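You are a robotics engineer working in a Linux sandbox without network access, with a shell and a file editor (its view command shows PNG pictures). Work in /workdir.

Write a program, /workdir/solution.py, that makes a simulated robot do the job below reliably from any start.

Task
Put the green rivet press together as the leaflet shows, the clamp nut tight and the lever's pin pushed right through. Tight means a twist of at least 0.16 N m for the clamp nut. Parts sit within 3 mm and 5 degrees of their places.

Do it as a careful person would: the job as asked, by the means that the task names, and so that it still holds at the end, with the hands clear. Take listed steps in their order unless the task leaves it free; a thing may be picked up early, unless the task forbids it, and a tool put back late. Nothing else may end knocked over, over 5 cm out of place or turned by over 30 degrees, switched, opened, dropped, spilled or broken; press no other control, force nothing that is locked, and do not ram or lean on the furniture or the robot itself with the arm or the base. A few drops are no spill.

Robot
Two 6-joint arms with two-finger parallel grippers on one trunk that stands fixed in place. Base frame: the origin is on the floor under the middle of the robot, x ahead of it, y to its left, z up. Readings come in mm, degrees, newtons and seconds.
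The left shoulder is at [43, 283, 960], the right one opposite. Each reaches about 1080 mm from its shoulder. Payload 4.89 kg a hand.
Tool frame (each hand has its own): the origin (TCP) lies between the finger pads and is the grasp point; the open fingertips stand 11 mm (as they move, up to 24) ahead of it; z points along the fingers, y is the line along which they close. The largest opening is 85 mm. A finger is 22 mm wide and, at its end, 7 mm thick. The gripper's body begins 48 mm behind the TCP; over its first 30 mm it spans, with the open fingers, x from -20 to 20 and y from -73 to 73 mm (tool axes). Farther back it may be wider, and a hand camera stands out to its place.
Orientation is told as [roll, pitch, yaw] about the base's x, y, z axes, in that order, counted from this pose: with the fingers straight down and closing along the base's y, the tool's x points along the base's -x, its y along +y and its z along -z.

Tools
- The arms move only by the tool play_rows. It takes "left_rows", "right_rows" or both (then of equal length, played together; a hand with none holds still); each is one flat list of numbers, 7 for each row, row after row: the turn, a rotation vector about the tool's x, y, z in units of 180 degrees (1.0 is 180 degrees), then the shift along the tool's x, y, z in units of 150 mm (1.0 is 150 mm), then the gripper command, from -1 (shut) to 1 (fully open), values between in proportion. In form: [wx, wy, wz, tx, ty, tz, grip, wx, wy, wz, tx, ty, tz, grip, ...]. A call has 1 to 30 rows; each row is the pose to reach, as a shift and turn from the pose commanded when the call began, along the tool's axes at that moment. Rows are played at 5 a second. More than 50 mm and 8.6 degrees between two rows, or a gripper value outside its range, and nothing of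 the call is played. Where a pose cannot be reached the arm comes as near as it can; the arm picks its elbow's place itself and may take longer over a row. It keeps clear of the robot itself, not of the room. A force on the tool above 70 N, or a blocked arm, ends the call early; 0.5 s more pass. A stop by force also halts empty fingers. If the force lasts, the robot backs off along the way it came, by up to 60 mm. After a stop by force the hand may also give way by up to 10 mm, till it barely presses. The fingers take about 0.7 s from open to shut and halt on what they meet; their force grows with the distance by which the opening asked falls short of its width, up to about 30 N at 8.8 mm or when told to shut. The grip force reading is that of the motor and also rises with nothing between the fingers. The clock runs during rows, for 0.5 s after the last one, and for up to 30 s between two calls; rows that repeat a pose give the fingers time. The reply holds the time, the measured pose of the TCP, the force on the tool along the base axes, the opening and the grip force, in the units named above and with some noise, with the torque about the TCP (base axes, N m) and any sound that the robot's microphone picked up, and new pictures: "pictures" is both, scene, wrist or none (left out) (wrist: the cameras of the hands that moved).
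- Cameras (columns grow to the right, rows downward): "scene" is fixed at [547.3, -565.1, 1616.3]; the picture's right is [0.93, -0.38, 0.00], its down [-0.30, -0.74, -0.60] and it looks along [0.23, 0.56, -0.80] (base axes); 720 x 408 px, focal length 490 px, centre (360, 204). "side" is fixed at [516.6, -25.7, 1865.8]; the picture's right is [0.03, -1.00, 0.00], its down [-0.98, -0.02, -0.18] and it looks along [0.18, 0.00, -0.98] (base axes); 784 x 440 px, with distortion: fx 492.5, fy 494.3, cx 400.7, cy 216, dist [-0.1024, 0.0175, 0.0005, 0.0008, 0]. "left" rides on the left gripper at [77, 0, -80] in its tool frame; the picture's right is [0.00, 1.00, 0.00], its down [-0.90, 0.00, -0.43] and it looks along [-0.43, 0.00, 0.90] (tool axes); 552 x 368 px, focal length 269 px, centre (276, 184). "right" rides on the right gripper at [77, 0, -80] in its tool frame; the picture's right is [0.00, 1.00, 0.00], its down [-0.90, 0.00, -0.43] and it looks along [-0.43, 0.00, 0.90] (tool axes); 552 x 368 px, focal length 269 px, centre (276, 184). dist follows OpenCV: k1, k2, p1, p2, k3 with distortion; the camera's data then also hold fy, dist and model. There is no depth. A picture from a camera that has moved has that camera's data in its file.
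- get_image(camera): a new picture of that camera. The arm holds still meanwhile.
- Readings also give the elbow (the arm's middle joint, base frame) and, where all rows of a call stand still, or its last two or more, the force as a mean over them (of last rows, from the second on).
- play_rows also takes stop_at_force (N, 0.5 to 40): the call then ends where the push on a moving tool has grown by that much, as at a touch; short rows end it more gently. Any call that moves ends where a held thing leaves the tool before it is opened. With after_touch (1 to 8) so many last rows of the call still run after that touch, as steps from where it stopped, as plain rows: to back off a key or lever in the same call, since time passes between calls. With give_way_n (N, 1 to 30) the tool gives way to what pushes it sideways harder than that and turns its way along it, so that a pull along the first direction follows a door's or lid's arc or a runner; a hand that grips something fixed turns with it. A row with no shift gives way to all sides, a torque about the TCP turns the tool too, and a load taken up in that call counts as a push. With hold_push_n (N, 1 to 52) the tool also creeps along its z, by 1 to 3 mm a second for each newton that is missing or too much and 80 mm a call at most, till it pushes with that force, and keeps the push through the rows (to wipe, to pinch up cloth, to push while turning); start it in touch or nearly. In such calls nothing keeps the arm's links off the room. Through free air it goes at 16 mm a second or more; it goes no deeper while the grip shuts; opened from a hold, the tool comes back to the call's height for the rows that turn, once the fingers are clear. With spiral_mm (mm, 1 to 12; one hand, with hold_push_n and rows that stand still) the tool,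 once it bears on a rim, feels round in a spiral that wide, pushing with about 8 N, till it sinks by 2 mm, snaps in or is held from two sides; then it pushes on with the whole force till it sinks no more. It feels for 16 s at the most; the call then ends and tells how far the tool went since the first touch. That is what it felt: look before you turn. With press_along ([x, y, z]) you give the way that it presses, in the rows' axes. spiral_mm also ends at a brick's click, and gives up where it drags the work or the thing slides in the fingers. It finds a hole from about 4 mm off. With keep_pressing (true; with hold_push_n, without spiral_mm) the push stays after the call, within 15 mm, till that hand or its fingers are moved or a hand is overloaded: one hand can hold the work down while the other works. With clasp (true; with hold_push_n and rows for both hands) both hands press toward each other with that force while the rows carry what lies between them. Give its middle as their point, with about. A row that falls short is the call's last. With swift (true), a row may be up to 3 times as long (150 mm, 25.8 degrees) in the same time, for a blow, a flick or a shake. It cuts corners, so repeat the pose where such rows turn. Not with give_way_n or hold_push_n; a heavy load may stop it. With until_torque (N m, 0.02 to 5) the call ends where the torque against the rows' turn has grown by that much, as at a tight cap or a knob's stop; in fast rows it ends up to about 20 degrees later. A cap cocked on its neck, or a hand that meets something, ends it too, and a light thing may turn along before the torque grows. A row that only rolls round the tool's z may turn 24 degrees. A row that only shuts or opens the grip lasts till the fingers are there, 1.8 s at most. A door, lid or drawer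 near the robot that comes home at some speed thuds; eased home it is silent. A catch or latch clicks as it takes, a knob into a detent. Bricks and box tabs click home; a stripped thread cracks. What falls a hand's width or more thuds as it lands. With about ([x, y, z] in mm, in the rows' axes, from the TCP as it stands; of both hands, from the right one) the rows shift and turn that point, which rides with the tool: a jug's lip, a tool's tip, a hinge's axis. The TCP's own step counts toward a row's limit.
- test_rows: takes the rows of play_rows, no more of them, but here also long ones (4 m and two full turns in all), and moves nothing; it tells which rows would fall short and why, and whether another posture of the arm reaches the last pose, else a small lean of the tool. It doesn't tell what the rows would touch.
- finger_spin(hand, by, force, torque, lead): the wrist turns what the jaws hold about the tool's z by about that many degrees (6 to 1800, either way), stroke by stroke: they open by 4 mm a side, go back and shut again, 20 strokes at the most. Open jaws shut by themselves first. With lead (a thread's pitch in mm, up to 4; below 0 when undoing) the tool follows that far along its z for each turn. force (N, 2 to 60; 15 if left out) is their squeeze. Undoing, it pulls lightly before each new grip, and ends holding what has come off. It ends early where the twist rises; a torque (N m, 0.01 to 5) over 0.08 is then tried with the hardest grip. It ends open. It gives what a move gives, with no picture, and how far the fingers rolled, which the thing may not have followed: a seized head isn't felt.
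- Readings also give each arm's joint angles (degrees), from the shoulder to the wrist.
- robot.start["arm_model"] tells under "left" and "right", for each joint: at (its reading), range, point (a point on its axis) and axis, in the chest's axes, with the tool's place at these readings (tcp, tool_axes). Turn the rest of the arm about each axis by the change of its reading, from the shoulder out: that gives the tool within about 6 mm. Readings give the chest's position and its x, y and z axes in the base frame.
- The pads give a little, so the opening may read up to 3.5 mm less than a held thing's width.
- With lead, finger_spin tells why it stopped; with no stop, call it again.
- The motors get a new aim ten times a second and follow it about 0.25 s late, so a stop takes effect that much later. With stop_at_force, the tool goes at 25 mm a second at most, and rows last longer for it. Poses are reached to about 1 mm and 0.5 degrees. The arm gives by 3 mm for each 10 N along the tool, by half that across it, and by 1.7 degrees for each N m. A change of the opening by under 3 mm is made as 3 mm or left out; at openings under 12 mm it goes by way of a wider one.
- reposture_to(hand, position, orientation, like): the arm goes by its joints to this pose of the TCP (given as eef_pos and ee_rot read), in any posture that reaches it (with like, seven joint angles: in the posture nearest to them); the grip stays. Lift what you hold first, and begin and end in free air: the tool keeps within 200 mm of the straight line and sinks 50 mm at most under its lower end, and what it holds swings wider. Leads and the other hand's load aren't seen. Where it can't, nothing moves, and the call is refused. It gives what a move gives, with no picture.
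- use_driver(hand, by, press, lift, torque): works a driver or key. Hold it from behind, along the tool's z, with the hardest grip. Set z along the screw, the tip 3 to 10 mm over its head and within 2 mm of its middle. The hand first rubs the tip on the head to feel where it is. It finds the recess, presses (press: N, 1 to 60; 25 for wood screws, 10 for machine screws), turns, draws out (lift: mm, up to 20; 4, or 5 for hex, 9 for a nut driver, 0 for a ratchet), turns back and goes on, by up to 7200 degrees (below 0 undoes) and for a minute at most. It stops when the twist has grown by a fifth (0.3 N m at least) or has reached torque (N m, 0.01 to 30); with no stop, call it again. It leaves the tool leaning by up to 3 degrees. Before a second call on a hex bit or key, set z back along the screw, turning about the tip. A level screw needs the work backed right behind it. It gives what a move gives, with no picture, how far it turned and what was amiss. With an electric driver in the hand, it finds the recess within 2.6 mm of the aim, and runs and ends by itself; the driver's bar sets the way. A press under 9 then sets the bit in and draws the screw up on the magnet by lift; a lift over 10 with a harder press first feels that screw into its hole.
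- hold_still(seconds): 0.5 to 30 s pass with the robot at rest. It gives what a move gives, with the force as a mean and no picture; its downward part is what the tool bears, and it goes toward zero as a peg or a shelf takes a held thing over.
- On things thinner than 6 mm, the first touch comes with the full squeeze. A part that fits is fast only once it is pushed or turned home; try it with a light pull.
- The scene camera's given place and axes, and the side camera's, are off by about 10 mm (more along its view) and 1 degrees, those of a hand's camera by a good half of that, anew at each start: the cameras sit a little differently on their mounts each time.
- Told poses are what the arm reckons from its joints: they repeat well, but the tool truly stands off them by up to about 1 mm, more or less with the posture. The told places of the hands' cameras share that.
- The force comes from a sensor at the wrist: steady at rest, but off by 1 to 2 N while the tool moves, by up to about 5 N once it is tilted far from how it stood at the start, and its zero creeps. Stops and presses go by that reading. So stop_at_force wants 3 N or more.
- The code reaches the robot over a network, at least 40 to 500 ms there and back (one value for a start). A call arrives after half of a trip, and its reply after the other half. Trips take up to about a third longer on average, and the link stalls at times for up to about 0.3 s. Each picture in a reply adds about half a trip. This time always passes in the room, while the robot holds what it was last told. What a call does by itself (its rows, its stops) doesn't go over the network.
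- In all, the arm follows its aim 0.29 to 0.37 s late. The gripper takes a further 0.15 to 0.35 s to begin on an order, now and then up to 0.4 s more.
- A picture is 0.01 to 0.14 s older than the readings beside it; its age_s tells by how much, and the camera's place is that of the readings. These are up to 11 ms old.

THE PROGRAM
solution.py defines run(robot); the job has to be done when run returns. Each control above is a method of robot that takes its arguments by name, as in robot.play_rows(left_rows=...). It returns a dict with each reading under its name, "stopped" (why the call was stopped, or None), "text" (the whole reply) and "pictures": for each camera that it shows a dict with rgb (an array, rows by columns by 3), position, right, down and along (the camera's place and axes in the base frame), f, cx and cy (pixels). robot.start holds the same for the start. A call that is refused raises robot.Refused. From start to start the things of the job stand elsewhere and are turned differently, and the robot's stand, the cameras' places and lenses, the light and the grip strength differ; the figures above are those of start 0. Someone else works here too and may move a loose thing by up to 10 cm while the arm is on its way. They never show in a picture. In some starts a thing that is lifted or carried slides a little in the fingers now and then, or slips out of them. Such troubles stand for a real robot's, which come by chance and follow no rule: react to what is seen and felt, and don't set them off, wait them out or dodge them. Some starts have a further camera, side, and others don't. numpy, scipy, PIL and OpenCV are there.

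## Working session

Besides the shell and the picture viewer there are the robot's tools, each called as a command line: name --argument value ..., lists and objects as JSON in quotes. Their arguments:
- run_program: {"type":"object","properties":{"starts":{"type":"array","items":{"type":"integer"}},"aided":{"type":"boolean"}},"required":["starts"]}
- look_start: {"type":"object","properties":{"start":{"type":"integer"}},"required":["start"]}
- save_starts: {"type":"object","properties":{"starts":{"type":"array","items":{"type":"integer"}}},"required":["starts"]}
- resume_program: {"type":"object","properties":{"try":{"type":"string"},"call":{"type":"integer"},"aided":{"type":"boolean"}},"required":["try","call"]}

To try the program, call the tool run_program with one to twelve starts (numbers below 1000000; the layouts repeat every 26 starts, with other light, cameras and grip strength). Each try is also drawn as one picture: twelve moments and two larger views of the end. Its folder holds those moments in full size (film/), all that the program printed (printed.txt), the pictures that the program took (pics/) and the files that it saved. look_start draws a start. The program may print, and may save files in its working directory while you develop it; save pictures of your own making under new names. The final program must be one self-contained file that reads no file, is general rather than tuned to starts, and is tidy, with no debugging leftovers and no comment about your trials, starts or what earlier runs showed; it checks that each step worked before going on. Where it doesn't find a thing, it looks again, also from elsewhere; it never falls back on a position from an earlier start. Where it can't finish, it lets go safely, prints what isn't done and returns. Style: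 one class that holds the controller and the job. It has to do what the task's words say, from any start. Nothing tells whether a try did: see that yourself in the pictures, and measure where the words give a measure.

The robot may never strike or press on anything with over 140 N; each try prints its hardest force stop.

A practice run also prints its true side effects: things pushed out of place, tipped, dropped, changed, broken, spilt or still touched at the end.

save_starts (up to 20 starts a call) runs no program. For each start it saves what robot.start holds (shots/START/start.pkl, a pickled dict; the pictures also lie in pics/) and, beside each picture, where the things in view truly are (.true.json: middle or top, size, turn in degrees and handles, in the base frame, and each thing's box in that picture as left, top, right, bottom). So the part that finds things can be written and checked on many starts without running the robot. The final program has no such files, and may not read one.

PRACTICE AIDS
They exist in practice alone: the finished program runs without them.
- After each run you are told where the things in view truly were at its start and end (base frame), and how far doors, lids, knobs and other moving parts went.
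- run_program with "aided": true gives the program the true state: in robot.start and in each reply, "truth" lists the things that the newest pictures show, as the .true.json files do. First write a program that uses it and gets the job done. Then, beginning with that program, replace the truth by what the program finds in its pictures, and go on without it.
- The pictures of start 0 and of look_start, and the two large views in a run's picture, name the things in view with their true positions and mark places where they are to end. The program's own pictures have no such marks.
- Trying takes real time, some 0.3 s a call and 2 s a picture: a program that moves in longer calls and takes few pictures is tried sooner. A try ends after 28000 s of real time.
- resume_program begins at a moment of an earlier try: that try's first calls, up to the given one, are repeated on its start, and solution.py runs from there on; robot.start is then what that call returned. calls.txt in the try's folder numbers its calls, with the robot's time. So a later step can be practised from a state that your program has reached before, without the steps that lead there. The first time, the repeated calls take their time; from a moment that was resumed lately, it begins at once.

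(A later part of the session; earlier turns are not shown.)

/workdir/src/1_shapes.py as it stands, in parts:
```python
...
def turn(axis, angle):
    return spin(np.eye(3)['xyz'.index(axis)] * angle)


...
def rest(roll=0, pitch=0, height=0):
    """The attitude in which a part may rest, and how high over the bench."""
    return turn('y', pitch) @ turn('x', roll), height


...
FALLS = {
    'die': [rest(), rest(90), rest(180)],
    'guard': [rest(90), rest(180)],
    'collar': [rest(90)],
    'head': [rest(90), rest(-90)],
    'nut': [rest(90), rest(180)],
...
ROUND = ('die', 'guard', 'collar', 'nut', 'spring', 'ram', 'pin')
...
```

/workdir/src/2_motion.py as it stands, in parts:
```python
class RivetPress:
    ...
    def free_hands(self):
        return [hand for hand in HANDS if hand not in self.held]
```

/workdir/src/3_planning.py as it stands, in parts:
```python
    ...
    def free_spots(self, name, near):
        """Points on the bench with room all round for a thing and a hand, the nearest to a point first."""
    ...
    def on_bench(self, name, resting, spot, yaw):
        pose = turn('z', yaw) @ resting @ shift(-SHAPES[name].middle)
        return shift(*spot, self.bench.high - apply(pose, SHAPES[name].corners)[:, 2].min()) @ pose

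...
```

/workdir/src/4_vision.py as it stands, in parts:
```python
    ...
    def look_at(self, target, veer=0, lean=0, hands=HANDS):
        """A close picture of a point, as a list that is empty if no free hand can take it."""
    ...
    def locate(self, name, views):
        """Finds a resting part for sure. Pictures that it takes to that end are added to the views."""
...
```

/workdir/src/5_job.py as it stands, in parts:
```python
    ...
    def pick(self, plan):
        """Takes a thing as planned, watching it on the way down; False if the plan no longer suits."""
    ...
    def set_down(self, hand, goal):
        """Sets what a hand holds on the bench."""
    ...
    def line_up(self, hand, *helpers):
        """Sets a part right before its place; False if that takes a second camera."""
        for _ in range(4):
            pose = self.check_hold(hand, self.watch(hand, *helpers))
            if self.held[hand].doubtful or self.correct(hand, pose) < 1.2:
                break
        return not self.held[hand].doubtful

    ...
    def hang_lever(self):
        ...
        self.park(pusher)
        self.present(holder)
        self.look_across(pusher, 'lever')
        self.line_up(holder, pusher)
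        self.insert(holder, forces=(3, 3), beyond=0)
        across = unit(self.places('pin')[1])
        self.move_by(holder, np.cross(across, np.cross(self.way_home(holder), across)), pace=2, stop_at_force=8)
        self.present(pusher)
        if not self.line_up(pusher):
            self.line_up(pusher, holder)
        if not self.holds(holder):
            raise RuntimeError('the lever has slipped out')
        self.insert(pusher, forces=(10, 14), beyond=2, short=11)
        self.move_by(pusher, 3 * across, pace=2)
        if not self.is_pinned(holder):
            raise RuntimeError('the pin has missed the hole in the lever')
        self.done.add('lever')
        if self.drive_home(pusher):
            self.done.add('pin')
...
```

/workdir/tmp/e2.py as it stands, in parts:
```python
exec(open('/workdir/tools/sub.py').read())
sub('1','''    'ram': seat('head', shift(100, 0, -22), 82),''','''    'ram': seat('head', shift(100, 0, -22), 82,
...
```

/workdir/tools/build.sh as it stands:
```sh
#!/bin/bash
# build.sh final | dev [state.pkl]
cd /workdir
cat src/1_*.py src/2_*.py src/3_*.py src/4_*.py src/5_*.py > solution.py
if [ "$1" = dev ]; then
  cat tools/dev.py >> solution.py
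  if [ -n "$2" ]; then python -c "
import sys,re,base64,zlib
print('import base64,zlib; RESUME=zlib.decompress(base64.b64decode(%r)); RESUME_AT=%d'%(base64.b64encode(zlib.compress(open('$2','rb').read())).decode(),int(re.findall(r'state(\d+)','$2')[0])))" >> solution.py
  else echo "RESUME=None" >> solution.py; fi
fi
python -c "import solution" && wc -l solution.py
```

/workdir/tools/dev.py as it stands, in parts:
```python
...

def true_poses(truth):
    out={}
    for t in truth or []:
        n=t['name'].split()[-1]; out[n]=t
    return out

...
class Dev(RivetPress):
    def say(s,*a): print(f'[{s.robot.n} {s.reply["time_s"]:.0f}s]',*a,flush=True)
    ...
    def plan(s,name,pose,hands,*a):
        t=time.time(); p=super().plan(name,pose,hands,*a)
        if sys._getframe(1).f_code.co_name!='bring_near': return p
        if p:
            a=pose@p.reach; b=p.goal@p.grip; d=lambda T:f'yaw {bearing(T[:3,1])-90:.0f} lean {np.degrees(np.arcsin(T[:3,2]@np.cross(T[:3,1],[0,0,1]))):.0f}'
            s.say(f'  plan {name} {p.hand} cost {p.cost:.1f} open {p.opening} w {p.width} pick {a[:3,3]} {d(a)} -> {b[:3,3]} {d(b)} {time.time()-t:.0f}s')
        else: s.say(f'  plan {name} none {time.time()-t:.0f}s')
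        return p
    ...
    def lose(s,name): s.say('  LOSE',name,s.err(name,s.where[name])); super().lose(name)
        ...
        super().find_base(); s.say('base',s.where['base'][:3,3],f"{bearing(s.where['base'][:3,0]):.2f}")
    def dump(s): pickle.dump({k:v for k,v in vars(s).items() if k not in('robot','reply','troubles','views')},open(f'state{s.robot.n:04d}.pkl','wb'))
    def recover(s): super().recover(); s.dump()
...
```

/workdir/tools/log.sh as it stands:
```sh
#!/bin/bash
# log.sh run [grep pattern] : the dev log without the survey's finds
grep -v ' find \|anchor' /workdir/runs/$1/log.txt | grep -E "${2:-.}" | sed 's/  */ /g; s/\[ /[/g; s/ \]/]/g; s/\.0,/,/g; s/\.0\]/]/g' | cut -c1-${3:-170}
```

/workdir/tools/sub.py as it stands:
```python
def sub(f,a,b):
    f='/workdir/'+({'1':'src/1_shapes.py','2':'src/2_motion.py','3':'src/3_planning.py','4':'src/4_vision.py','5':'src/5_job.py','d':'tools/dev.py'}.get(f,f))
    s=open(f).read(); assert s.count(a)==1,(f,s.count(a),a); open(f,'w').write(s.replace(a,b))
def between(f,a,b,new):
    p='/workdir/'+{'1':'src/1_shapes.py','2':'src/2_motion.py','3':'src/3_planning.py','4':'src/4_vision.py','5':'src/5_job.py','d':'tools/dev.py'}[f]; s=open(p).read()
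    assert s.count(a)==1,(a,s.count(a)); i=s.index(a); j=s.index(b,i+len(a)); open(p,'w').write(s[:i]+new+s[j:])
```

```bash
cd /workdir && tools/log.sh 044_start26 . 200 | sed -n '1,/STEP fit nut/p' | head -60; tools/log.sh 044_start26 'TROUBLE|LOSE|PECKS|DOUBT|SOUND|SHORT' 170
```

```text
[214 527s] STEP fit head cpu 1
[219 536s] refind head [679.7 208.6 761.1] up -0.0 views 1 col 0.59 sup 0.64 err [-62.3 -7.4 0.1] 12s
[222 550s] refind head [741.6 215.9 761.1] up -0.0 views 2 col 0.30 sup 0.88 err [-0.4 -0.1 0.1] 23s
[222 550s] plan head none 0s
[222 550s] RELAY head left cost 3.1 open 40 w 22 pick [767. 243. 779.8] yaw 7 lean 10 -> [666.8 262.9 779.8] yaw -135 lean 10 2s
[225 579s] polish head col 0.15 sup 0.74 err [-0.9 -0.2 0.1] true [742, 216, 761] yaw 97 tilt 90
[228 583s] polish head col 0.19 sup 0.64 err [-0.8 -0.2 0.3] true [742, 216, 761] yaw 97 tilt 90
[234 593s] hold head gap 21.7 F 35.9 shift [-0.4 -0.1 -0.] turn [-0. 0.1 0.1] sup 0.70 err [-0.3 -0.8 0.5] true [742, 217, 806] yaw 97 tilt 90
[242 612s] plan head none 0s
[242 612s] RELAY head left cost 4.3 open 40 w 22 pick [654.1 250.3 778.5] yaw 45 lean 40 -> [687.4 276. 832.7] yaw -0 lean -50 0s
[247 623s] polish head col 0.80 sup 0.75 err [-0.9 -0.1 0.4] true [671, 299, 761] yaw -45 tilt 90
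[250 627s] polish head col 0.73 sup 0.71 err [-0.8 -0.3 0.4] true [671, 299, 761] yaw -45 tilt 90
[256 636s] hold head gap 22.0 F 35.2 shift [0. -0.4 1.6] turn [0.1 2.6 -0.] sup 0.78 DOUBT err [-0.4 0. 0.6] true [671, 299, 804] yaw -45 tilt 87
[264 655s] plan head left cost 1.6 open 60 w 42 pick [670. 314. 775.9] yaw -90 lean 10 -> [790. 74.8 855.9] yaw -90 lean 10 0s
[267 663s] polish head col 0.22 sup 0.14 err [25.1 0.5 0.4] true [626, 300, 786] yaw -90 tilt 0
[267 663s] LOSE head err [44. 0. 0.4] true [626, 300, 786] yaw -90 tilt 0
[271 670s] refind head [625.8 300.1 786.5] up 1.0 views 1 col 0.76 sup 0.83 err [-0.2 0.1 0.5] 12s
[274 685s] refind head [625.8 300.2 786.6] up 1.0 views 2 col 0.65 sup 0.89 err [-0.2 0.2 0.6] 23s
[274 685s] plan head left cost 1.6 open 60 w 42 pick [625.9 314.2 776.2] yaw -90 lean 10 -> [790. 74.8 855.9] yaw -90 lean 10 0s
[277 712s] polish head col 0.71 sup 0.72 err [-0.2 0.3 0.8] true [626, 300, 786] yaw -90 tilt 0
[280 717s] polish head col 0.68 sup 0.76 err [-0.3 0.4 1.] true [626, 300, 786] yaw -90 tilt 0
[286 726s] hold head gap 42.2 F 35.4 shift [-0.2 -0.3 -0.2] turn [0. 0. -0.1] sup 0.78 err [-0.7 0.2 1.1] true [626, 300, 831] yaw -90 tilt 0
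[290 733s] hold head gap 42.2 F 35.4 shift [-1.3 -0.3 4.2] turn [-0. 4.1 -0.1] sup 0.76 DOUBT err [-0.1 -0.1 1.4] true [791, 59, 917] yaw -90 tilt 4
[294 743s] ACROSS head [623.1, 101.3, 997.8] [-0.4, -54.9, 0.2] 11s
[296 743s] hold head gap 42.2 F 35.6 shift [-1.4 -0.3 4.3] turn [-0. 4.2 -0.1] sup 0.83 err [-0. -0.1 1.4] true [791, 59, 917] yaw -90 tilt 4
[297 748s] correct head 9.89 [-0.9 1.5 2.9] [-4.1 -0. -0.4]
[299 748s] hold head gap 42.2 F 35.3 shift [0. 0. -0.] turn [-0. -0. -0.] sup 0.83 err [0.1 -0.7 0.7] true [789, 61, 922] yaw -90 tilt 0
[300 749s] correct head 1.20 [0.8 0.6 -0.4] [-0.2 -0. 0.1]
[304 759s] hold head gap 42.2 F 35.5 shift [0. -0. 0.1] turn [-0. 0. -0.] sup 0.83 err [-0.1 -0.2 1.] true [790, 61, 866] yaw -90 tilt 0
[304 759s] push head 1.4 [0.8, -0.9, -2.2]
[311 772s] sits head True [-0.1 -1.2 0.3] sup 0.71 col 0.47 views 1 worth 0.29 least 0.00 err [-0.1 -0.3 1.7] true [790, 60, 865] yaw -90 tilt 2
[312 773s] STEP fit nut cpu 83
[256 636s] hold head gap 22.0 F 35.2 shift [0. -0.4 1.6] turn [0.1 2.6 -0.] sup 0.78 DOUBT err [-0.4 0. 0.6] true [671, 299, 804] yaw -45 tilt 87
[267 663s] LOSE head err [44. 0. 0.4] true [626, 300, 786] yaw -90 tilt 0
[290 733s] hold head gap 42.2 F 35.4 shift [-1.3 -0.3 4.2] turn [-0. 4.1 -0.1] sup 0.76 DOUBT err [-0.1 -0.1 1.4] true [791, 59, 917] yaw -90 tilt 4
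[494 1202s] push spring PECKS -0.2 2.9 -0.1 [-0.2, -0.7, 1.8]
[599 1440s] hold lever gap 9.9 F 35.9 shift [0.6 0. -0.5] turn [0. 1.3 0.1] sup 0.71 DOUBT err [0. -0.2 0.3] true [705, -210, 803] yaw -90 tilt 3
[621 1478s] hold lever gap 9.9 F 35.9 shift [-0.3 -0.1 -0.5] turn [-0. 1.2 0.] sup 0.74 DOUBT err [0.4 0.1 0.7] true [790, -66, 908] yaw -90 tilt 3
[621 1478s] push lever PECKS 23.2 1.0 [0.2, -0.8, -1.3]
[699 1607s] push pin PECKS 28.7 28.1 27.8 27.7 27.6 27.9 28.0 28.1 28.0 28.0 27.8 27.8 27.8 27.6 27.7 27.7 27.7 27.7 27.7 28.0 27.9 27.6 27.7 27.7 [-0.5, -1.3, -0.8]
[699 1607s] TROUBLE RuntimeError('the pin does not go in') ['logged', 'hang_lever', 'insert', 'insert']
[737 1667s] hold lever gap 9.9 F 35.8 shift [-1.2 -0.1 -0.7] turn [-0. 1.2 -0.1] sup 0.68 DOUBT err [-0. -0.8 0.3] true [796, -64, 909] yaw -88 tilt 4
[737 1667s] push lever PECKS 23.4 23.1 23.3 0.3 [0.4, -1.1, -1.5]
[741 1674s] hold pin gap 15.6 F 35.5 shift [3.1 -0.3 5.3] turn [28.4 7.4 -9.6] sup 0.75 DOUBT err [0.4 -0.6 0.7] true [742, 35, 896] yaw -84 tilt 82
```

```bash
cd /workdir && tools/log.sh 044_start26 . 200 | sed -n '/STEP fit lever/,$p'; echo; tools/log.sh 043_start44 . 200 | sed -n '/push lever/,/push pin/p'
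```

```text
[540 1323s] STEP fit lever cpu 140
[540 1323s] plan lever right cost 3.9 open 28 w 10 pick [705.1 -205.2 780.7] yaw -270 lean 20 -> [789.3 -58.3 930.2] yaw 90 lean 13 0s
[540 1323s] plan pin none 0s
[540 1323s] RELAY pin right cost 5.1 open 27 w 18 pick [869.2 -307.8 770.1] yaw 9 lean 20 -> [615.1 30. 770.1] yaw 0 lean 20 3s
[547 1343s] polish pin col 0.59 sup 0.84 err [0.3 -0.6 0.1] true [894, -302, 748] yaw -79 tilt 90
[550 1348s] polish pin col 0.55 sup 0.78 err [0.6 -0.8 0.1] true [894, -302, 748] yaw -79 tilt 90
[556 1357s] hold pin gap 17.9 F 35.2 shift [0. 0.1 -0.1] turn [-0. 0. -0.1] sup 0.68 err [1. -0.9 1.1] true [894, -302, 792] yaw -78 tilt 90
[563 1374s] plan pin left cost 4.3 open 36 w 18 pick [617.2 30. 770.1] yaw 0 lean 15 -> [757.2 36.4 923.9] yaw -0 lean 15 1s
[570 1393s] polish pin col 0.40 sup 0.79 err [-0.4 0.5 0.1] true [638, 30, 748] yaw -89 tilt 90
[575 1399s] polish pin col 0.36 sup 0.85 err [-0.1 0.2 0.1] true [638, 30, 748] yaw -89 tilt 90
[581 1408s] hold pin gap 17.9 F 35.4 shift [0. -0.2 -0.1] turn [-0. -0. -0.1] sup 0.81 err [-0.1 -0.7 1.2] true [638, 31, 792] yaw -89 tilt 90
[581 1408s] plan lever right cost 3.9 open 28 w 10 pick [705.1 -205.2 780.7] yaw -270 lean 20 -> [789.3 -58.3 930.2] yaw 90 lean 13 0s
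[588 1424s] polish lever col 0.42 sup 0.79 err [0.5 0.3 0.1] true [705, -210, 758] yaw -90 tilt 3
[591 1428s] polish lever col 0.41 sup 0.75 err [0.3 0.1 0.7] true [705, -210, 758] yaw -90 tilt 3
[599 1440s] hold lever gap 9.9 F 35.9 shift [0.6 0. -0.5] turn [0. 1.3 0.1] sup 0.71 DOUBT err [0. -0.2 0.3] true [705, -210, 803] yaw -90 tilt 3
[607 1457s] ACROSS lever [769.8, 19.7, 978.9] [-0.2, -55.1, -29.7] 12s
[609 1457s] head [-0.8 -0.1 59.7] [0.1 0.6 -0.3] sup 0.67 err [-0.5 0.2 -0.4] true [790, 61, 866] yaw -91 tilt 1
[609 1457s] hold lever gap 9.9 F 36.3 shift [1.1 -0. 0.6] turn [-0. 0.4 0.3] sup 0.67 err [-0.3 -0.7 -0.1] true [789, -94, 918] yaw -90 tilt 4
[610 1461s] correct lever 5.45 [-0.6 1. -3.8] [0.7 -0.4 0.3]
[612 1461s] head [-0.7 -0.4 59.6] [0.1 0.5 -0.2] sup 0.67 err [-0.6 0.2 -0.4] true [790, 61, 866] yaw -91 tilt 1
[612 1461s] hold lever gap 9.9 F 35.7 shift [0.9 -0. 0.4] turn [-0. -0. 0.1] sup 0.63 err [0.2 -1.1 -0.2] true [788, -93, 914] yaw -90 tilt 3
[613 1465s] correct lever 1.78 [0.5 0.8 0.3] [-0.1 0.3 0.5]
[615 1465s] head [-0.8 -0.2 59.7] [0.1 0.5 -0.3] sup 0.70 err [-0.5 0.2 -0.3] true [790, 61, 866] yaw -91 tilt 1
[615 1465s] hold lever gap 9.9 F 35.7 shift [-1.2 0. -0.6] turn [0. -0.1 -0.1] sup 0.62 err [0.2 -0.7 -0.2] true [788, -92, 914] yaw -90 tilt 3
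[616 1469s] correct lever 1.01 [0.1 -0.6 0.3] [-0. -0.1 -0.2]
[621 1478s] head [-0.1 -0.2 60.1] [0. 0.2 -0.2] sup 0.25 err [-0.4 -0.2 0.3] true [790, 61, 866] yaw -91 tilt 1
[621 1478s] hold lever gap 9.9 F 35.9 shift [-0.3 -0.1 -0.5] turn [-0. 1.2 0.] sup 0.74 DOUBT err [0.4 0.1 0.7] true [790, -66, 908] yaw -90 tilt 3
[621 1478s] push lever PECKS 23.2 1.0 [0.2, -0.8, -1.3]
[626 1486s] head [-0.4 0.9 60.3] [-0. 0.6 -0.4] sup 0.81 err [0.6 -0.2 0.3] true [790, 61, 866] yaw -91 tilt 1
[626 1486s] hold pin gap 17.5 F 36.1 shift [0.1 0.7 0.1] turn [0. -0. 0.] sup 0.41 err [0.1 0.8 3.] true [741, 37, 899] yaw -89 tilt 83
[627 1488s] correct pin 1.29 [0.6 -1. -0.2] [0. 0.2 -0.2]
[628 1488s] head [-0.4 0.6 60.6] [0.1 0.5 -0.6] sup 0.76 err [0.1 -0.2 0.6] true [790, 61, 866] yaw -91 tilt 1
[628 1488s] hold pin gap 17.5 F 36.2 shift [0.2 0.8 0.1] turn [0. 0. 0.] sup 0.41 err [0.7 -0. 2.8] true [741, 37, 899] yaw -89 tilt 83
[629 1491s] correct pin 0.96 [-0.8 0.3 0.3] [0. 0.1 -0.4]
[699 1607s] push pin PECKS 28.7 28.1 27.8 27.7 27.6 27.9 28.0 28.1 28.0 28.0 27.8 27.8 27.8 27.6 27.7 27.7 27.7 27.7 27.7 28.0 27.9 27.6 27.7 27.7 [-0.5, -1.3, -0.8]
[699 1607s] TROUBLE RuntimeError('the pin does not go in') ['logged', 'hang_lever', 'insert', 'insert']
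lever: the pin does not go in
[704 1617s] STEP fit lever cpu 166
[714 1634s] ACROSS lever [770.4, 21.1, 978.6] [-0.4, -55.2, -29.7] 10s
[716 1634s] head [-0.2 -0.8 60.] [0. 0.5 2.2] sup 0.69 err [-1.3 0.7 -0.] true [792, 60, 866] yaw -88 tilt 1
[716 1634s] hold lever gap 9.9 F 35.3 shift [0.7 0. -0.4] turn [0. -0.2 -0.] sup 0.67 err [-0.1 -1. 0.1] true [788, -93, 918] yaw -90 tilt 3
[717 1638s] correct lever 14.10 [8.1 0.4 -3.6] [-0.3 0.2 2.7]
[719 1638s] head [-0.2 -0.7 59.9] [-0. 0.6 2.4] sup 0.65 err [-1.1 0.6 -0.2] true [792, 60, 866] yaw -88 tilt 1
[719 1638s] hold lever gap 9.9 F 36.2 shift [0.2 -0.1 0.6] turn [-0. -0.1 0.1] sup 0.67 err [0.4 -1.4 -0.5] true [796, -93, 915] yaw -88 tilt 4
[720 1642s] correct lever 1.60 [0.6 0.5 -0.3] [0.2 0. 0.3]
[722 1642s] head [-0.2 0. 59.8] [0.1 0.7 2.] sup 0.64 err [-0.7 0.5 -0.3] true [792, 60, 866] yaw -88 tilt 1
[722 1642s] hold lever gap 9.9 F 35.3 shift [0. -0. 0.2] turn [-0. 0. 0.] sup 0.68 err [0.4 -1.7 -0.5] true [797, -92, 914] yaw -87 tilt 3
[723 1646s] correct lever 2.19 [-1. -0.2 0.3] [-0.3 -0.4 -0.5]
[725 1646s] head [-0.6 -1.2 60.4] [-0. 0.6 1.6] sup 0.66 err [-2.1 1. 0.3] true [792, 60, 866] yaw -88 tilt 1
[725 1646s] hold lever gap 9.9 F 36.2 shift [0.1 0. -0.2] turn [-0. -0. -0.] sup 0.68 err [-0.1 -1.6 -0.7] true [796, -93, 915] yaw -88 tilt 3
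[726 1650s] correct lever 2.25 [-1.9 1. 0.3] [0. 0.2 -0.]
[737 1667s] head [-0.1 -0.5 60.1] [0. 0.2 2.2] sup 0.46 err [-1. -0.2 0.3] true [792, 61, 866] yaw -88 tilt 1
[737 1667s] hold lever gap 9.9 F 35.8 shift [-1.2 -0.1 -0.7] turn [-0. 1.2 -0.1] sup 0.68 DOUBT err [-0. -0.8 0.3] true [796, -64, 909] yaw -88 tilt 4
[737 1667s] push lever PECKS 23.4 23.1 23.3 0.3 [0.4, -1.1, -1.5]
[741 1674s] head [-0.4 0.9 60.5] [0. 0.6 1.8] sup 0.79 err [0.1 -0.2 0.5] true [792, 61, 866] yaw -88 tilt 1
[741 1674s] hold pin gap 15.6 F 35.5 shift [3.1 -0.3 5.3] turn [28.4 7.4 -9.6] sup 0.75 DOUBT err [0.4 -0.6 0.7] true [742, 35, 896] yaw -84 tilt 82
[743 1674s] head [-0.4 0.7 60.7] [0.2 0.5 1.6] sup 0.77 err [-0.4 -0.1 0.7] true [792, 61, 866] yaw -88 tilt 1
[743 1674s] hold pin gap 15.6 F 35.5 shift [3.2 -0.3 5.2] turn [0. 7.7 0.] sup 0.74 err [0.2 -0.6 0.8] true [742, 35, 896] yaw -84 tilt 82
[744 1680s] correct pin 9.34 [-2.6 1. 2.] [0.2 -7.9 -0.4]
[746 1680s] head [-0.5 0.5 60.6] [0.2 0.5 1.8] sup 0.71 err [-0.5 -0. 0.7] true [792, 61, 866] yaw -88 tilt 1
[746 1680s] hold pin gap 15.6 F 35.5 shift [-0. 0. -0.] turn [0. -0. 0.] sup 0.76 err [0.3 0.3 1.] true [743, 35, 901] yaw -89 tilt 90
[747 1681s] correct pin 0.20 [-0.2 -0.1 -0.] [0. -0.1 0.2]
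[749 1688s] head [-0.5 0.8 60.7] [0. 0.6 2.2] sup 0.73 err [0.2 -0.1 0.6] true [792, 61, 866] yaw -88 tilt 1
[749 1688s] hold pin gap 15.6 F 35.8 shift [0.2 -0. -0.2] turn [-0. -0. -0.] sup 0.66 err [-0.2 -0.6 1.3] true [783, 37, 901] yaw -88 tilt 90
[749 1688s] push pin -0.6 [-2.7, 0.4, -1.4]
[752 1693s] pinned True [0.4 -0.2 0.2] [-0.3, -3.4, -1.7]
[757 1704s] home False [0.7 2.7 -25.8] [-2, 0.1, -0.4]
[761 1709s] head [-0.5 0.7 60.7] [0.1 0.6 2.4] sup 0.76 err [0.1 -0.1 0.6] true [792, 61, 866] yaw -88 tilt 1
[761 1709s] hold lever gap 9.9 F 36.1 shift [-1. 0.1 -1.1] turn [0. -0.1 -0.1] sup 0.65 err [0.5 -1. 0.7] true [796, -64, 908] yaw -88 tilt 4
[764 1713s] head [-0.3 0.7 60.4] [0.1 0.3 0.8] sup 0.72 err [0.1 -0.1 0.5] true [791, 61, 866] yaw -89 tilt 1
[764 1713s] hold lever gap 9.9 F 36.4 shift [-0.1 -0. 0.] turn [0. 0. 0.] sup 0.65 err [-0.5 -1. 1.5] true [790, -64, 908] yaw -90 tilt 4
[767 1717s] head [-0.4 0.5 60.5] [0.1 0.4 0.4] sup 0.76 err [-0.3 -0.1 0.7] true [791, 61, 866] yaw -89 tilt 1
[767 1717s] hold lever gap 9.9 F 35.5 shift [-0.2 0. -0.4] turn [0. -0.1 -0.1] sup 0.73 err [-0.4 -0.8 1.5] true [790, -64, 908] yaw -90 tilt 4
[772 1725s] head [-0.4 0.6 60.5] [0. 0.6 0.3] sup 0.75 err [0.7 -0.2 0.5] true [790, 61, 866] yaw -90 tilt 1
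[772 1725s] sits lever True [0.8 1.1 0.2] sup 0.75 col 0.41 views 2 worth 0.29 least 0.00 err [0.6 0.3 0.4] true [790, -65, 898] yaw -90 tilt 2
The press is put together.
[778 1741s] END cpu 190

[585 1428s] push lever PECKS 22.0 0.1 [1.7, 0.7, -3]
[589 1435s] head [-0.6 1.3 60.] [0. 0.7 -0.4] sup 0.78 err [0.7 0.1 0.2] true [790, -39, 866] yaw -90 tilt 1
[589 1435s] hold pin gap 18.1 F 33.2 shift [-0.6 -0.1 -0.2] turn [-0. 0. -0.] sup 0.68 err [0.7 0.1 1.6] true [741, -64, 901] yaw -90 tilt 86
[590 1438s] correct pin 1.71 [-0.2 1.3 -1.] [-0. -0.2 -0.5]
[591 1438s] head [-0.5 1. 60.2] [0. 0.6 -0.6] sup 0.77 err [0.2 0. 0.4] true [790, -39, 866] yaw -90 tilt 1
[591 1438s] hold pin gap 18.1 F 32.5 shift [-0.6 -0.1 -0.1] turn [-0. 0. -0.] sup 0.60 err [-0.2 -0.1 2.1] true [742, -63, 900] yaw -91 tilt 87
[592 1440s] correct pin 1.03 [-0.7 0.5 -0.1] [0. 0.2 -0.2]
[615 1483s] head [-0.1 0.9 60.1] [0.1 0.5 2.2] sup 0.70 err [0. -0.2 0.5] true [792, -39, 866] yaw -88 tilt 1
[615 1483s] hold pin gap 18.1 F 32.4 shift [0.1 0.2 -0.3] turn [0. -0. -0.] sup 0.52 err [0. -0.3 -0.6] true [780, -64, 901] yaw -90 tilt 91
[615 1483s] push pin PECKS 28.0 28.1 28.0 28.0 27.7 27.8 27.5 -1.1 [-5.7, 3.3, -2.1]
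```

```bash
cd /workdir && export OMP_NUM_THREADS=1 OPENBLAS_NUM_THREADS=1 && cat > /tmp/e.py <<'EOF'
exec(open('/workdir/tools/sub.py').read())
sub('5', """        if not self.line_up(pusher):
            self.line_up(pusher, holder)
""", """        self.line_up(pusher, holder)
""")
sub('d', """    def dump(s):""", """    def lay(s,name):
        rng=np.random.default_rng(int(abs(s.where[name][0,3])*100)); ways=[r for r,h in FALLS[name] if abs(r[2,2])<.3 and not h]
        for resting in [ways[rng.integers(len(ways))]]+[rest(180)[0]]*(name in('guard','nut')):
            takings={}
            for _ in range(25):
                spots=s.free_spots(name,np.array([rng.uniform(650,900),rng.uniform(-250,350),0])); stop=s.on_bench(name,resting,spots[0],rng.uniform(0,360))
                p=s.plan(name,s.where[name],s.free_hands(),np.array([stop@turn('z',a) for a in range(0,360,30 if name in ROUND else 360)]),takings)
                if p:
                    if s.pick(p): s.set_down(p.hand,p.goal); s.say('  LAID',name,stop[:3,3],stop[:3,2]); break
                    takings={}
                    if name not in s.where: s.locate(name,s.look_at(s.last_seen[name]))
        s.lose(name)
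    def fit(s,name):
        laid=vars(s).setdefault('laid',set())
        if LAY and name not in laid and (name not in('guard','nut') or (name=='nut')==(s.where['base'][0,3]>815)): laid.add(name); s.lay(name)
        super().fit(name)
    def dump(s):""")
sub('d', "def true_poses(truth):", "LAY=True\ndef true_poses(truth):")
EOF
python /tmp/e.py; tools/build.sh dev
```

```text
1766 solution.py
```

run_program --starts '[52,53,54,55,56,57]' --aided true

```text
start 52: the program ran to its end; ended at 2252 s after 789 calls; force stops 0; side effects: none; picture: runs/045_start52/film.png
truly, at the start (base frame, mm): brass rivet die middle [880.0, -170.0, 793.0], turned -90.0 degrees; die guard middle [939.0, 460.0, 749.0], turned 9.0 degrees; column collar middle [800.0, 231.0, 770.0], turned -59.0 degrees; press head middle [663.0, 202.0, 786.0], turned 111.0 degrees; return spring middle [640.0, -183.0, 755.0], turned 106.0 degrees; press ram middle [892.0, 88.0, 787.0], turned -140.0 degrees; press lever middle [705.0, -210.0, 758.0], turned -90.0 degrees; pivot pin middle [894.0, -302.0, 748.0], turned -79.0 degrees; clamp nut middle [1026.0, 346.0, 748.0], turned 59.0 degrees
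truly, at the end (base frame, mm): brass rivet die middle [790.0, 0.0, 763.0], turned -19.0 degrees; die guard middle [789.0, 0.0, 769.0], turned 29.0 degrees; column collar middle [790.0, 100.0, 790.0], turned -84.0 degrees; press head middle [790.0, 60.0, 866.0], turned -90.0 degrees; return spring middle [790.0, 0.0, 864.0], turned -166.0 degrees; press ram middle [790.0, 0.0, 844.0], turned 48.0 degrees; press lever middle [789.0, -66.0, 898.0], turned -90.0 degrees; pivot pin middle [779.0, 36.0, 901.0], turned -89.0 degrees; clamp nut middle [790.0, 100.0, 858.0], turned 56.0 degrees
[789 2252s] END cpu 401

start 53: the program ran to its end; ended at 2574 s after 1029 calls; force stops 0; side effects: none; picture: runs/045_start53/film.png
truly, at the start (base frame, mm): brass rivet die middle [930.0, -220.0, 793.0], turned -90.0 degrees; die guard middle [762.0, 192.0, 749.0], turned -65.0 degrees; column collar middle [1058.0, 261.0, 770.0], turned 147.0 degrees; press head middle [992.0, 64.0, 786.0], turned 127.0 degrees; return spring middle [876.0, 168.0, 755.0], turned 89.0 degrees; press ram middle [818.0, -293.0, 787.0], turned -124.0 degrees; press lever middle [755.0, -260.0, 758.0], turned -90.0 degrees; pivot pin middle [989.0, -311.0, 748.0], turned -67.0 degrees; clamp nut middle [948.0, 332.0, 748.0], turned -11.0 degrees
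truly, at the end (base frame, mm): brass rivet die middle [840.0, -50.0, 763.0], turned 13.0 degrees; die guard middle [840.0, -50.0, 769.0], turned -64.0 degrees; column collar middle [840.0, 50.0, 790.0], turned 121.0 degrees; press head middle [840.0, 11.0, 866.0], turned -90.0 degrees; return spring middle [840.0, -51.0, 864.0], turned -174.0 degrees; press ram middle [841.0, -50.0, 844.0], turned -72.0 degrees; press lever middle [840.0, -116.0, 898.0], turned -90.0 degrees; pivot pin middle [830.0, -14.0, 901.0], turned -90.0 degrees; clamp nut middle [840.0, 50.0, 858.0], turned -107.0 degrees
[1029 2574s] END cpu 627

start 54: the program ran to its end; ended at 6671 s after 2091 calls; force stops 0; side effects: none; picture: runs/045_start54/film.png
truly, at the start (base frame, mm): brass rivet die middle [880.0, -170.0, 793.0], turned -90.0 degrees; die guard middle [853.0, 369.0, 749.0], turned -112.0 degrees; column collar middle [672.0, 126.0, 770.0], turned -178.0 degrees; press head middle [714.0, 240.0, 786.0], turned -15.0 degrees; return spring middle [894.0, 134.0, 755.0], turned 82.0 degrees; press ram middle [947.0, -301.0, 787.0], turned 50.0 degrees; press lever middle [776.0, -88.0, 751.0], turned -177.0 degrees; pivot pin middle [865.0, -322.0, 748.0], turned -84.0 degrees; clamp nut middle [951.0, 277.0, 748.0], turned -48.0 degrees
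truly, at the end (base frame, mm): 
Not done: guard, collar, head, nut, tightening, spring, ram, lever, pin, straightening
[2091 6671s] END cpu 2220

start 55: the program ran to its end; ended at 6398 s after 2133 calls; force stops 0; side effects: none; picture: runs/045_start55/film.png
truly, at the start (base frame, mm): brass rivet die middle [880.0, -70.0, 793.0], turned -90.0 degrees; die guard middle [632.0, 390.0, 749.0], turned 24.0 degrees; column collar middle [918.0, 234.0, 770.0], turned -154.0 degrees; press head middle [843.0, 488.0, 786.0], turned 100.0 degrees; return spring middle [706.0, 30.0, 755.0], turned 87.0 degrees; press ram middle [715.0, 246.0, 787.0], turned -3.0 degrees; press lever middle [771.0, -125.0, 751.0], turned -79.0 degrees; pivot pin middle [864.0, -193.0, 748.0], turned -98.0 degrees; clamp nut middle [845.0, 299.0, 748.0], turned -113.0 degrees
truly, at the end (base frame, mm): brass rivet die middle [790.0, 100.0, 763.0], turned -55.0 degrees; die guard middle [790.0, 101.0, 769.0], turned -36.0 degrees; column collar middle [790.0, 200.0, 790.0], turned -180.0 degrees; press head middle [790.0, 160.0, 866.0], turned -90.0 degrees; return spring middle [791.0, 99.0, 864.0], turned -90.0 degrees; press ram middle [791.0, 100.0, 844.0], turned 14.0 degrees; press lever middle [789.0, 34.0, 897.0], turned -90.0 degrees; pivot pin middle [779.0, 136.0, 901.0], turned -90.0 degrees; clamp nut middle [790.0, 200.0, 858.0], turned -83.0 degrees
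[2133 6398s] END cpu 2348

start 56: the program ran to its end; ended at 2513 s after 966 calls; force stops 0; side effects: none; picture: runs/045_start56/film.png
truly, at the start (base frame, mm): brass rivet die middle [930.0, -220.0, 793.0], turned -90.0 degrees; die guard middle [902.0, 314.0, 749.0], turned 12.0 degrees; column collar middle [672.0, 103.0, 770.0], turned -103.0 degrees; press head middle [805.0, 397.0, 786.0], turned 172.0 degrees; return spring middle [718.0, 22.0, 755.0], turned 168.0 degrees; press ram middle [922.0, -128.0, 787.0], turned 100.0 degrees; press lever middle [816.0, -200.0, 753.0], turned -112.0 degrees; pivot pin middle [789.0, -380.0, 748.0], turned -63.0 degrees; clamp nut middle [1007.0, 191.0, 748.0], turned -28.0 degrees
truly, at the end (base frame, mm): brass rivet die middle [840.0, -50.0, 763.0], turned -103.0 degrees; die guard middle [840.0, -50.0, 769.0], turned 27.0 degrees; column collar middle [840.0, 50.0, 790.0], turned 175.0 degrees; press head middle [840.0, 11.0, 866.0], turned -90.0 degrees; return spring middle [840.0, -50.0, 864.0], turned -99.0 degrees; press ram middle [840.0, -49.0, 844.0], turned 129.0 degrees; press lever middle [840.0, -116.0, 897.0], turned -90.0 degrees; pivot pin middle [829.0, -14.0, 901.0], turned -90.0 degrees; clamp nut middle [840.0, 50.0, 858.0], turned -93.0 degrees
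[966 2512s] END cpu 482

start 57: the program ran to its end; ended at 2266 s after 882 calls; force stops 0; side effects: none; picture: runs/045_start57/film.png
truly, at the start (base frame, mm): brass rivet die middle [880.0, -270.0, 793.0], turned -90.0 degrees; die guard middle [905.0, 139.0, 749.0], turned -94.0 degrees; column collar middle [639.0, -32.0, 770.0], turned 152.0 degrees; press head middle [697.0, 249.0, 786.0], turned -165.0 degrees; return spring middle [791.0, -355.0, 755.0], turned 54.0 degrees; press ram middle [727.0, -331.0, 787.0], turned 54.0 degrees; press lever middle [620.0, -255.0, 751.0], turned 100.0 degrees; pivot pin middle [953.0, -273.0, 748.0], turned -60.0 degrees; clamp nut middle [907.0, -5.0, 748.0], turned 115.0 degrees
truly, at the end (base frame, mm): brass rivet die middle [790.0, -100.0, 763.0], turned -50.0 degrees; die guard middle [791.0, -99.0, 769.0], turned -45.0 degrees; column collar middle [790.0, 0.0, 790.0], turned 114.0 degrees; press head middle [790.0, -40.0, 866.0], turned -90.0 degrees; return spring middle [790.0, -100.0, 864.0], turned 27.0 degrees; press ram middle [790.0, -100.0, 844.0], turned -48.0 degrees; press lever middle [790.0, -166.0, 897.0], turned -90.0 degrees; pivot pin middle [779.0, -64.0, 901.0], turned -90.0 degrees; clamp nut middle [790.0, 0.0, 858.0], turned 118.0 degrees
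[882 2266s] END cpu 537
```

```bash
cd /workdir; for s in 52 53 56 57; do echo "== $s"; tools/log.sh 045_start$s 'TROUBLE|PECKS|SOUND|SHORT|LAID|push pin|sits.*False' 130; done
```

```text
== 52
[110 391s] LAID die [805.6 -112.8 750.4] [-0.9 -0.4 0.]
[171 561s] LAID guard [721.1 298.7 761.5] [1. 0.1 0.]
[257 784s] LAID collar [610.9 -37.6 758.3] [1. 0.3 0.]
[311 937s] LAID head [893. 257.4 760.5] [-1. 0.1 0.]
[536 1587s] LAID spring [800.5 -109.2 750.1] [-0.7 -0.7 0.]
[587 1712s] push spring PECKS -0.3 -0.4 2.5 -0.5 [-0.2, -1.2, 4]
[623 1829s] LAID ram [661.5 41.7 745.8] [-0.5 -0.9 0.1]
[760 2189s] push pin -1.4 [-4.1, -0.6, -0.4]
== 53
[128 429s] LAID die [698.1 287. 751.7] [0.1 -1. 0.]
[169 532s] push die PECKS 13.0 -0.8 [-2.3, 1.5, 0.3]
[172 536s] sits die False [-0.1 -0.1 0.] sup 0.32 col 0.05 views 1 worth 0.02 least 0.00 err [-1. 0.8 0.9] true [840, -50, 763] ya
[235 691s] LAID collar [709.2 -31.3 759.6] [-0.3 -1. 0.]
[283 806s] push collar PECKS 29.3 30.5 35.3 -0.2 [0.1, -0.6, 1.9]
[357 957s] LAID nut [695.8 53.2 761.2] [0.5 0.9 0.]
[493 1338s] TROUBLE RuntimeError('the fingers missed the nut') ['logged', 'fit', 'lay', 'pick']
[672 1813s] LAID spring [697.7 -14.8 751.4] [0.2 1. 0.]
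[744 1957s] push spring PECKS 4.7 4.5 4.8 4.6 4.7 5.2 5.5 4.6 4.9 5.3 4.5 [-2.2, 1, -0.3]
[744 1957s] TROUBLE RuntimeError('the spring does not go in') ['fit', 'fit', 'insert', 'insert']
[750 1971s] TROUBLE RuntimeError('the spring sits too badly in the hand') ['logged', 'fit', 'fit', 'present']
[755 1980s] TROUBLE RuntimeError('the spring sits too badly in the hand') ['logged', 'fit', 'fit', 'present']
[831 2100s] push spring PECKS 2.7 3.4 2.8 2.9 3.0 2.7 2.9 2.6 4.9 5.9 2.8 [-2.5, 0.5, 0]
[867 2203s] TROUBLE RuntimeError('the left hand was stopped on its way') ['fit', 'lay', 'set_down', 'travel']
[1000 2522s] push pin -1.7 [-8.1, 0.3, 0.9]
== 56
[94 327s] LAID die [792.2 287. 750.9] [-0.1 -1. 0.]
[145 460s] push die PECKS 12.0 11.8 11.9 11.8 11.8 12.0 -2.1 [-0.3, -1.7, 0.5]
[190 570s] LAID collar [777.9 204.2 758.8] [-0.6 -0.8 0.]
[247 715s] LAID head [748.8 182.5 760.9] [-0.9 0.5 0.]
[302 871s] LAID nut [796.8 325.7 760.4] [-0.8 0.5 0.]
[478 1379s] LAID spring [804.5 213.8 750.6] [-1. -0.3 0.]
[526 1496s] push spring PECKS 0.3 3.3 0.0 [1.3, -1.1, 4.7]
[568 1618s] LAID ram [714.5 105.4 746.2] [-0.3 0.9 0.1]
[643 1847s] SHORT [666.4 108.4 1046.3] [580. -203.5 1059.5] time_s: 1846.7 | left_eef_pos: [828.5, -63.7, 1020.6] | left_ee_rot: [
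[648 1856s] SHORT [832. -245.7 1102.] [660.6 -232.3 1018.] time_s: 1856.3 | left_eef_pos: [828.5, -63.5, 1020.6] | left_ee_rot: [-
[787 2077s] push ram PECKS 89.0 92.0 95.3 98.2 101.2 104.3 106.2 109.7 113.1 116.4 119.3 122.7 126.7 129.6 133.7 137.2 140.2 143.5
[787 2077s] TROUBLE RuntimeError('the ram does not go in') ['fit', 'fit', 'insert', 'insert']
[792 2085s] TROUBLE RuntimeError('there is no free way for the left hand') ['inspect', 'look_at', 'park', 'travel']
[844 2229s] sits ram False [0. 0. 0.] sup 0.00 col 0.84 views 1 worth 0.00 least 0.00 err [0.5 -0.7 0.2] true [840, -49, 844] yaw 
[937 2451s] push pin -0.1 [-5.8, -0.5, -1]
== 57
[114 380s] LAID die [658.8 47. 751.5] [0.7 0.8 0.]
[146 457s] sits die False [0.3 0.1 0.2] sup 0.51 col 0.15 views 1 worth 0.06 least 0.00 err [0.6 0.5 0.9] true [790, -100, 763] ya
[183 562s] LAID guard [786.4 -218.2 762.6] [0.4 0.9 0.]
[237 692s] LAID collar [839.5 127.1 759.4] [-0.6 0.8 0.]
[297 823s] LAID head [741.5 300.6 761.6] [-0.8 0.6 0.]
 SOUND 343 heard: thud
[343 946s] TROUBLE RuntimeError('the left hand was stopped on its way') ['fit', 'fit', 'present', 'travel']
[520 1410s] TROUBLE RuntimeError('the spring has slipped out') ['lay', 'pick', 'check_hold', 'check_hold']
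[568 1513s] push spring PECKS 0.3 3.2 -0.0 [-1.6, -1.4, 3.4]
[601 1617s] LAID ram [726.5 -452.8 746.9] [0.7 0.7 0.1]
 SOUND 632 heard: thud
[632 1707s] TROUBLE RuntimeError('the right hand was stopped on its way') ['fit', 'fit', 'present', 'travel']
[705 1884s] SHORT [705.9 47.8 1012.3] [528.3 -272.9 1122.9] time_s: 1883.7 | left_eef_pos: [777.9, -113.7, 987.6] | left_ee_rot: [
[710 1890s] SHORT [790.2 -336.8 1037.7] [552.3 -285. 1107.6] time_s: 1890.3 | left_eef_pos: [777.9, -113.5, 987.6] | left_ee_rot: 
[714 1896s] SHORT [790.2 -208.4 1146.6] [609.5 -265.6 1206.5] time_s: 1896.5 | left_eef_pos: [777.9, -113.6, 987.6] | left_ee_rot:
[781 2042s] TROUBLE RuntimeError('the lever has slipped out') ['fetch', 'pick', 'check_hold', 'check_hold']
[838 2185s] push lever PECKS 22.3 22.3 22.6 22.2 22.6 0.3 [-0.3, -1.1, -1.7]
[849 2206s] push pin -1.0 [-4.8, 0.7, 1.1]
```

```bash
cd /workdir && tools/log.sh 045_start54 . 170 | sed -n '/STEP fit guard/,$p' | head -45; tools/log.sh 045_start54 'TROUBLE' 150 | cut -d' ' -f3- | sort | uniq -c; echo;  tools/log.sh 045_start55 'TROUBLE|LAID|STEP|push pin' 150 | head -50
```

```text
[200 582s] STEP fit guard cpu 243
[204 595s] polish guard col 0.65 sup 0.86 err [-1.8 1.2 -0.2] true [853, 369, 749] yaw -112 tilt 0
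[209 601s] polish guard col 0.66 sup 0.90 err [-1.2 0.9 -0.2] true [853, 369, 749] yaw -112 tilt 0
[215 611s] hold guard gap 43.1 F 34.3 shift [0.4 0.2 -0.2] turn [0. 0. -0.] sup 0.72 err [-0.7 0.9 -0.3] true [853, 369, 794] yaw -112 tilt 0
[222 630s] LAID guard [638. -8.8 761.6] [0.2 1. 0.]
[228 648s] polish guard col 0.74 sup 0.83 err [0.9 0.6 0.3] true [637, -1, 762] yaw -12 tilt 90
[231 652s] polish guard col 0.71 sup 0.84 err [0.9 -0.5 0.6] true [637, -1, 762] yaw -12 tilt 90
[237 662s] hold guard gap 44.0 F 34.6 shift [-1. -0.1 -0.] turn [-0. -0. -0.] sup 0.77 err [0.2 -0.2 0.6] true [638, -1, 807] yaw -12 tilt 90
[245 681s] LAID guard [940. -0. 757.6] [0. 0. -1.]
[245 681s] LOSE guard err [302. 1. -58.4] true [638, -1, 807] yaw -12 tilt 90
[248 689s] refind guard [941.2 0.3 748.6] up -1.0 views 1 col 0.70 sup 0.88 8s
[255 714s] refind guard [940.8 0.6 748.6] up -1.0 views 2 col 0.73 sup 0.70 16s
[255 714s] plan guard none 0s
[255 714s] RELAY guard right cost 6.5 open 62 w 44 pick [933.4 -12.3 766.5] yaw -120 lean -45 -> [622.1 0. 776.5] yaw -0 lean 45 5s
[264 754s] polish guard col 0.00 sup 0.83 
[264 754s] LOSE guard 
[272 774s] refind guard [940. 1.1 748.6] up -1.0 views 1 col 0.60 sup 0.88 7s
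[275 783s] refind guard [939.9 1.1 748.6] up -1.0 views 2 col 0.67 sup 0.93 14s
[275 783s] plan guard none 0s
[275 783s] RELAY guard right cost 6.5 open 62 w 44 pick [932.5 -11.8 766.5] yaw -120 lean -45 -> [622.1 0. 776.5] yaw -0 lean 45 6s
[282 819s] polish guard col 0.00 sup 0.83 
[282 819s] LOSE guard 
[293 843s] refind guard [940.1 0.7 748.6] up -1.0 views 1 col 0.60 sup 0.88 8s
[297 853s] refind guard [940. 0.8 748.6] up -1.0 views 2 col 0.67 sup 0.93 13s
[297 853s] plan guard none 0s
[297 853s] RELAY guard right cost 6.5 open 62 w 44 pick [932.6 -12.1 766.5] yaw -120 lean -45 -> [622.1 0. 776.5] yaw -0 lean 45 5s
[306 890s] polish guard col 0.00 sup 0.83 
[306 890s] LOSE guard 
[317 914s] refind guard [940.1 1. 748.6] up -1.0 views 1 col 0.59 sup 0.88 6s
[321 924s] refind guard [940.2 0.8 748.6] up -1.0 views 2 col 0.67 sup 0.93 11s
[321 924s] plan guard none 0s
[321 924s] RELAY guard right cost 6.5 open 62 w 44 pick [932.8 -12. 766.5] yaw -120 lean -45 -> [622.1 0. 776.5] yaw -0 lean 45 5s
[330 960s] polish guard col 0.00 sup 0.83 
[330 960s] LOSE guard 
[337 979s] refind guard [939.6 0.9 748.6] up -1.0 views 1 col 0.59 sup 0.88 6s
[341 989s] refind guard [939.8 1. 748.6] up -1.0 views 2 col 0.66 sup 0.93 11s
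[341 989s] plan guard none 0s
[341 989s] RELAY guard right cost 6.5 open 62 w 44 pick [932.3 -11.9 766.5] yaw -120 lean -45 -> [622.1 0. 776.5] yaw -0 lean 45 5s
[350 1025s] polish guard col 0.00 sup 0.83 
[350 1025s] LOSE guard 
[359 1047s] refind guard [940.2 0.2 748.6] up -1.0 views 1 col 0.60 sup 0.87 6s
[362 1055s] refind guard [939.8 0.8 748.7] up -1.0 views 2 col 0.66 sup 0.93 11s
[362 1055s] plan guard none 0s
[362 1055s] RELAY guard right cost 6.5 open 62 w 44 pick [932.4 -12. 766.5] yaw -120 lean -45 -> [622.1 0. 776.5] yaw -0 lean 45 5s
[370 1091s] polish guard col 0.00 sup 0.83 
     15 TROUBLE RuntimeError('the guard does not come within reach') ['fit', 'fit', 'fetch', 'bring_near']

[0 0s] STEP finding the base cpu 1
[57 138s] STEP finding the parts cpu 23
[79 290s] STEP fit die cpu 123
[101 349s] LAID die [769. 315.4 750.4] [-0.5 0.9 0.]
[164 511s] STEP fit guard cpu 184
[167 521s] TROUBLE RuntimeError('there is no free way for the right hand') ['fit', 'lay', 'pick', 'travel']
[170 529s] STEP fit guard cpu 188
[196 589s] STEP fit collar cpu 203
[219 636s] LAID collar [682.4 -267.4 758.3] [-0.4 0.9 0.]
[262 746s] STEP fit head cpu 225
[296 819s] STEP fit nut cpu 236
[318 862s] STEP tightening cpu 243
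[442 1204s] STEP fit spring cpu 244
[459 1242s] TROUBLE RuntimeError('the right hand was stopped on its way') ['fit', 'lay', 'set_down', 'travel']
[463 1250s] STEP fit spring cpu 250
[522 1406s] STEP fit ram cpu 298
[544 1468s] LAID ram [893.2 341.8 745.8] [-0.9 0.4 0.1]
[840 2573s] TROUBLE RuntimeError('the ram could not be taken') ['logged', 'fit', 'fit', 'fetch']
[843 2579s] STEP fit ram cpu 848
[1140 3683s] TROUBLE RuntimeError('the ram could not be taken') ['logged', 'fit', 'fit', 'fetch']
[1143 3689s] STEP fit ram cpu 1384
[1399 4680s] TROUBLE RuntimeError('no hand can take the ram from where it lies') ['fit', 'fit', 'fetch', 'bring_near']
[1402 4715s] STEP fit ram cpu 1897
[1739 5663s] TROUBLE RuntimeError('the ram does not go in') ['fit', 'fit', 'insert', 'insert']
[1743 5671s] STEP fit ram cpu 2260
[1868 5904s] TROUBLE RuntimeError('the ram does not go in') ['fit', 'fit', 'insert', 'insert']
[1872 5913s] STEP fit ram cpu 2285
[2012 6160s] TROUBLE RuntimeError('the ram does not go in') ['fit', 'fit', 'insert', 'insert']
[2029 6185s] STEP fit ram cpu 2312
[2043 6223s] STEP fit lever cpu 2322
[2104 6341s] push pin -1.0 [-2.4, -5.1, 1.2]
```

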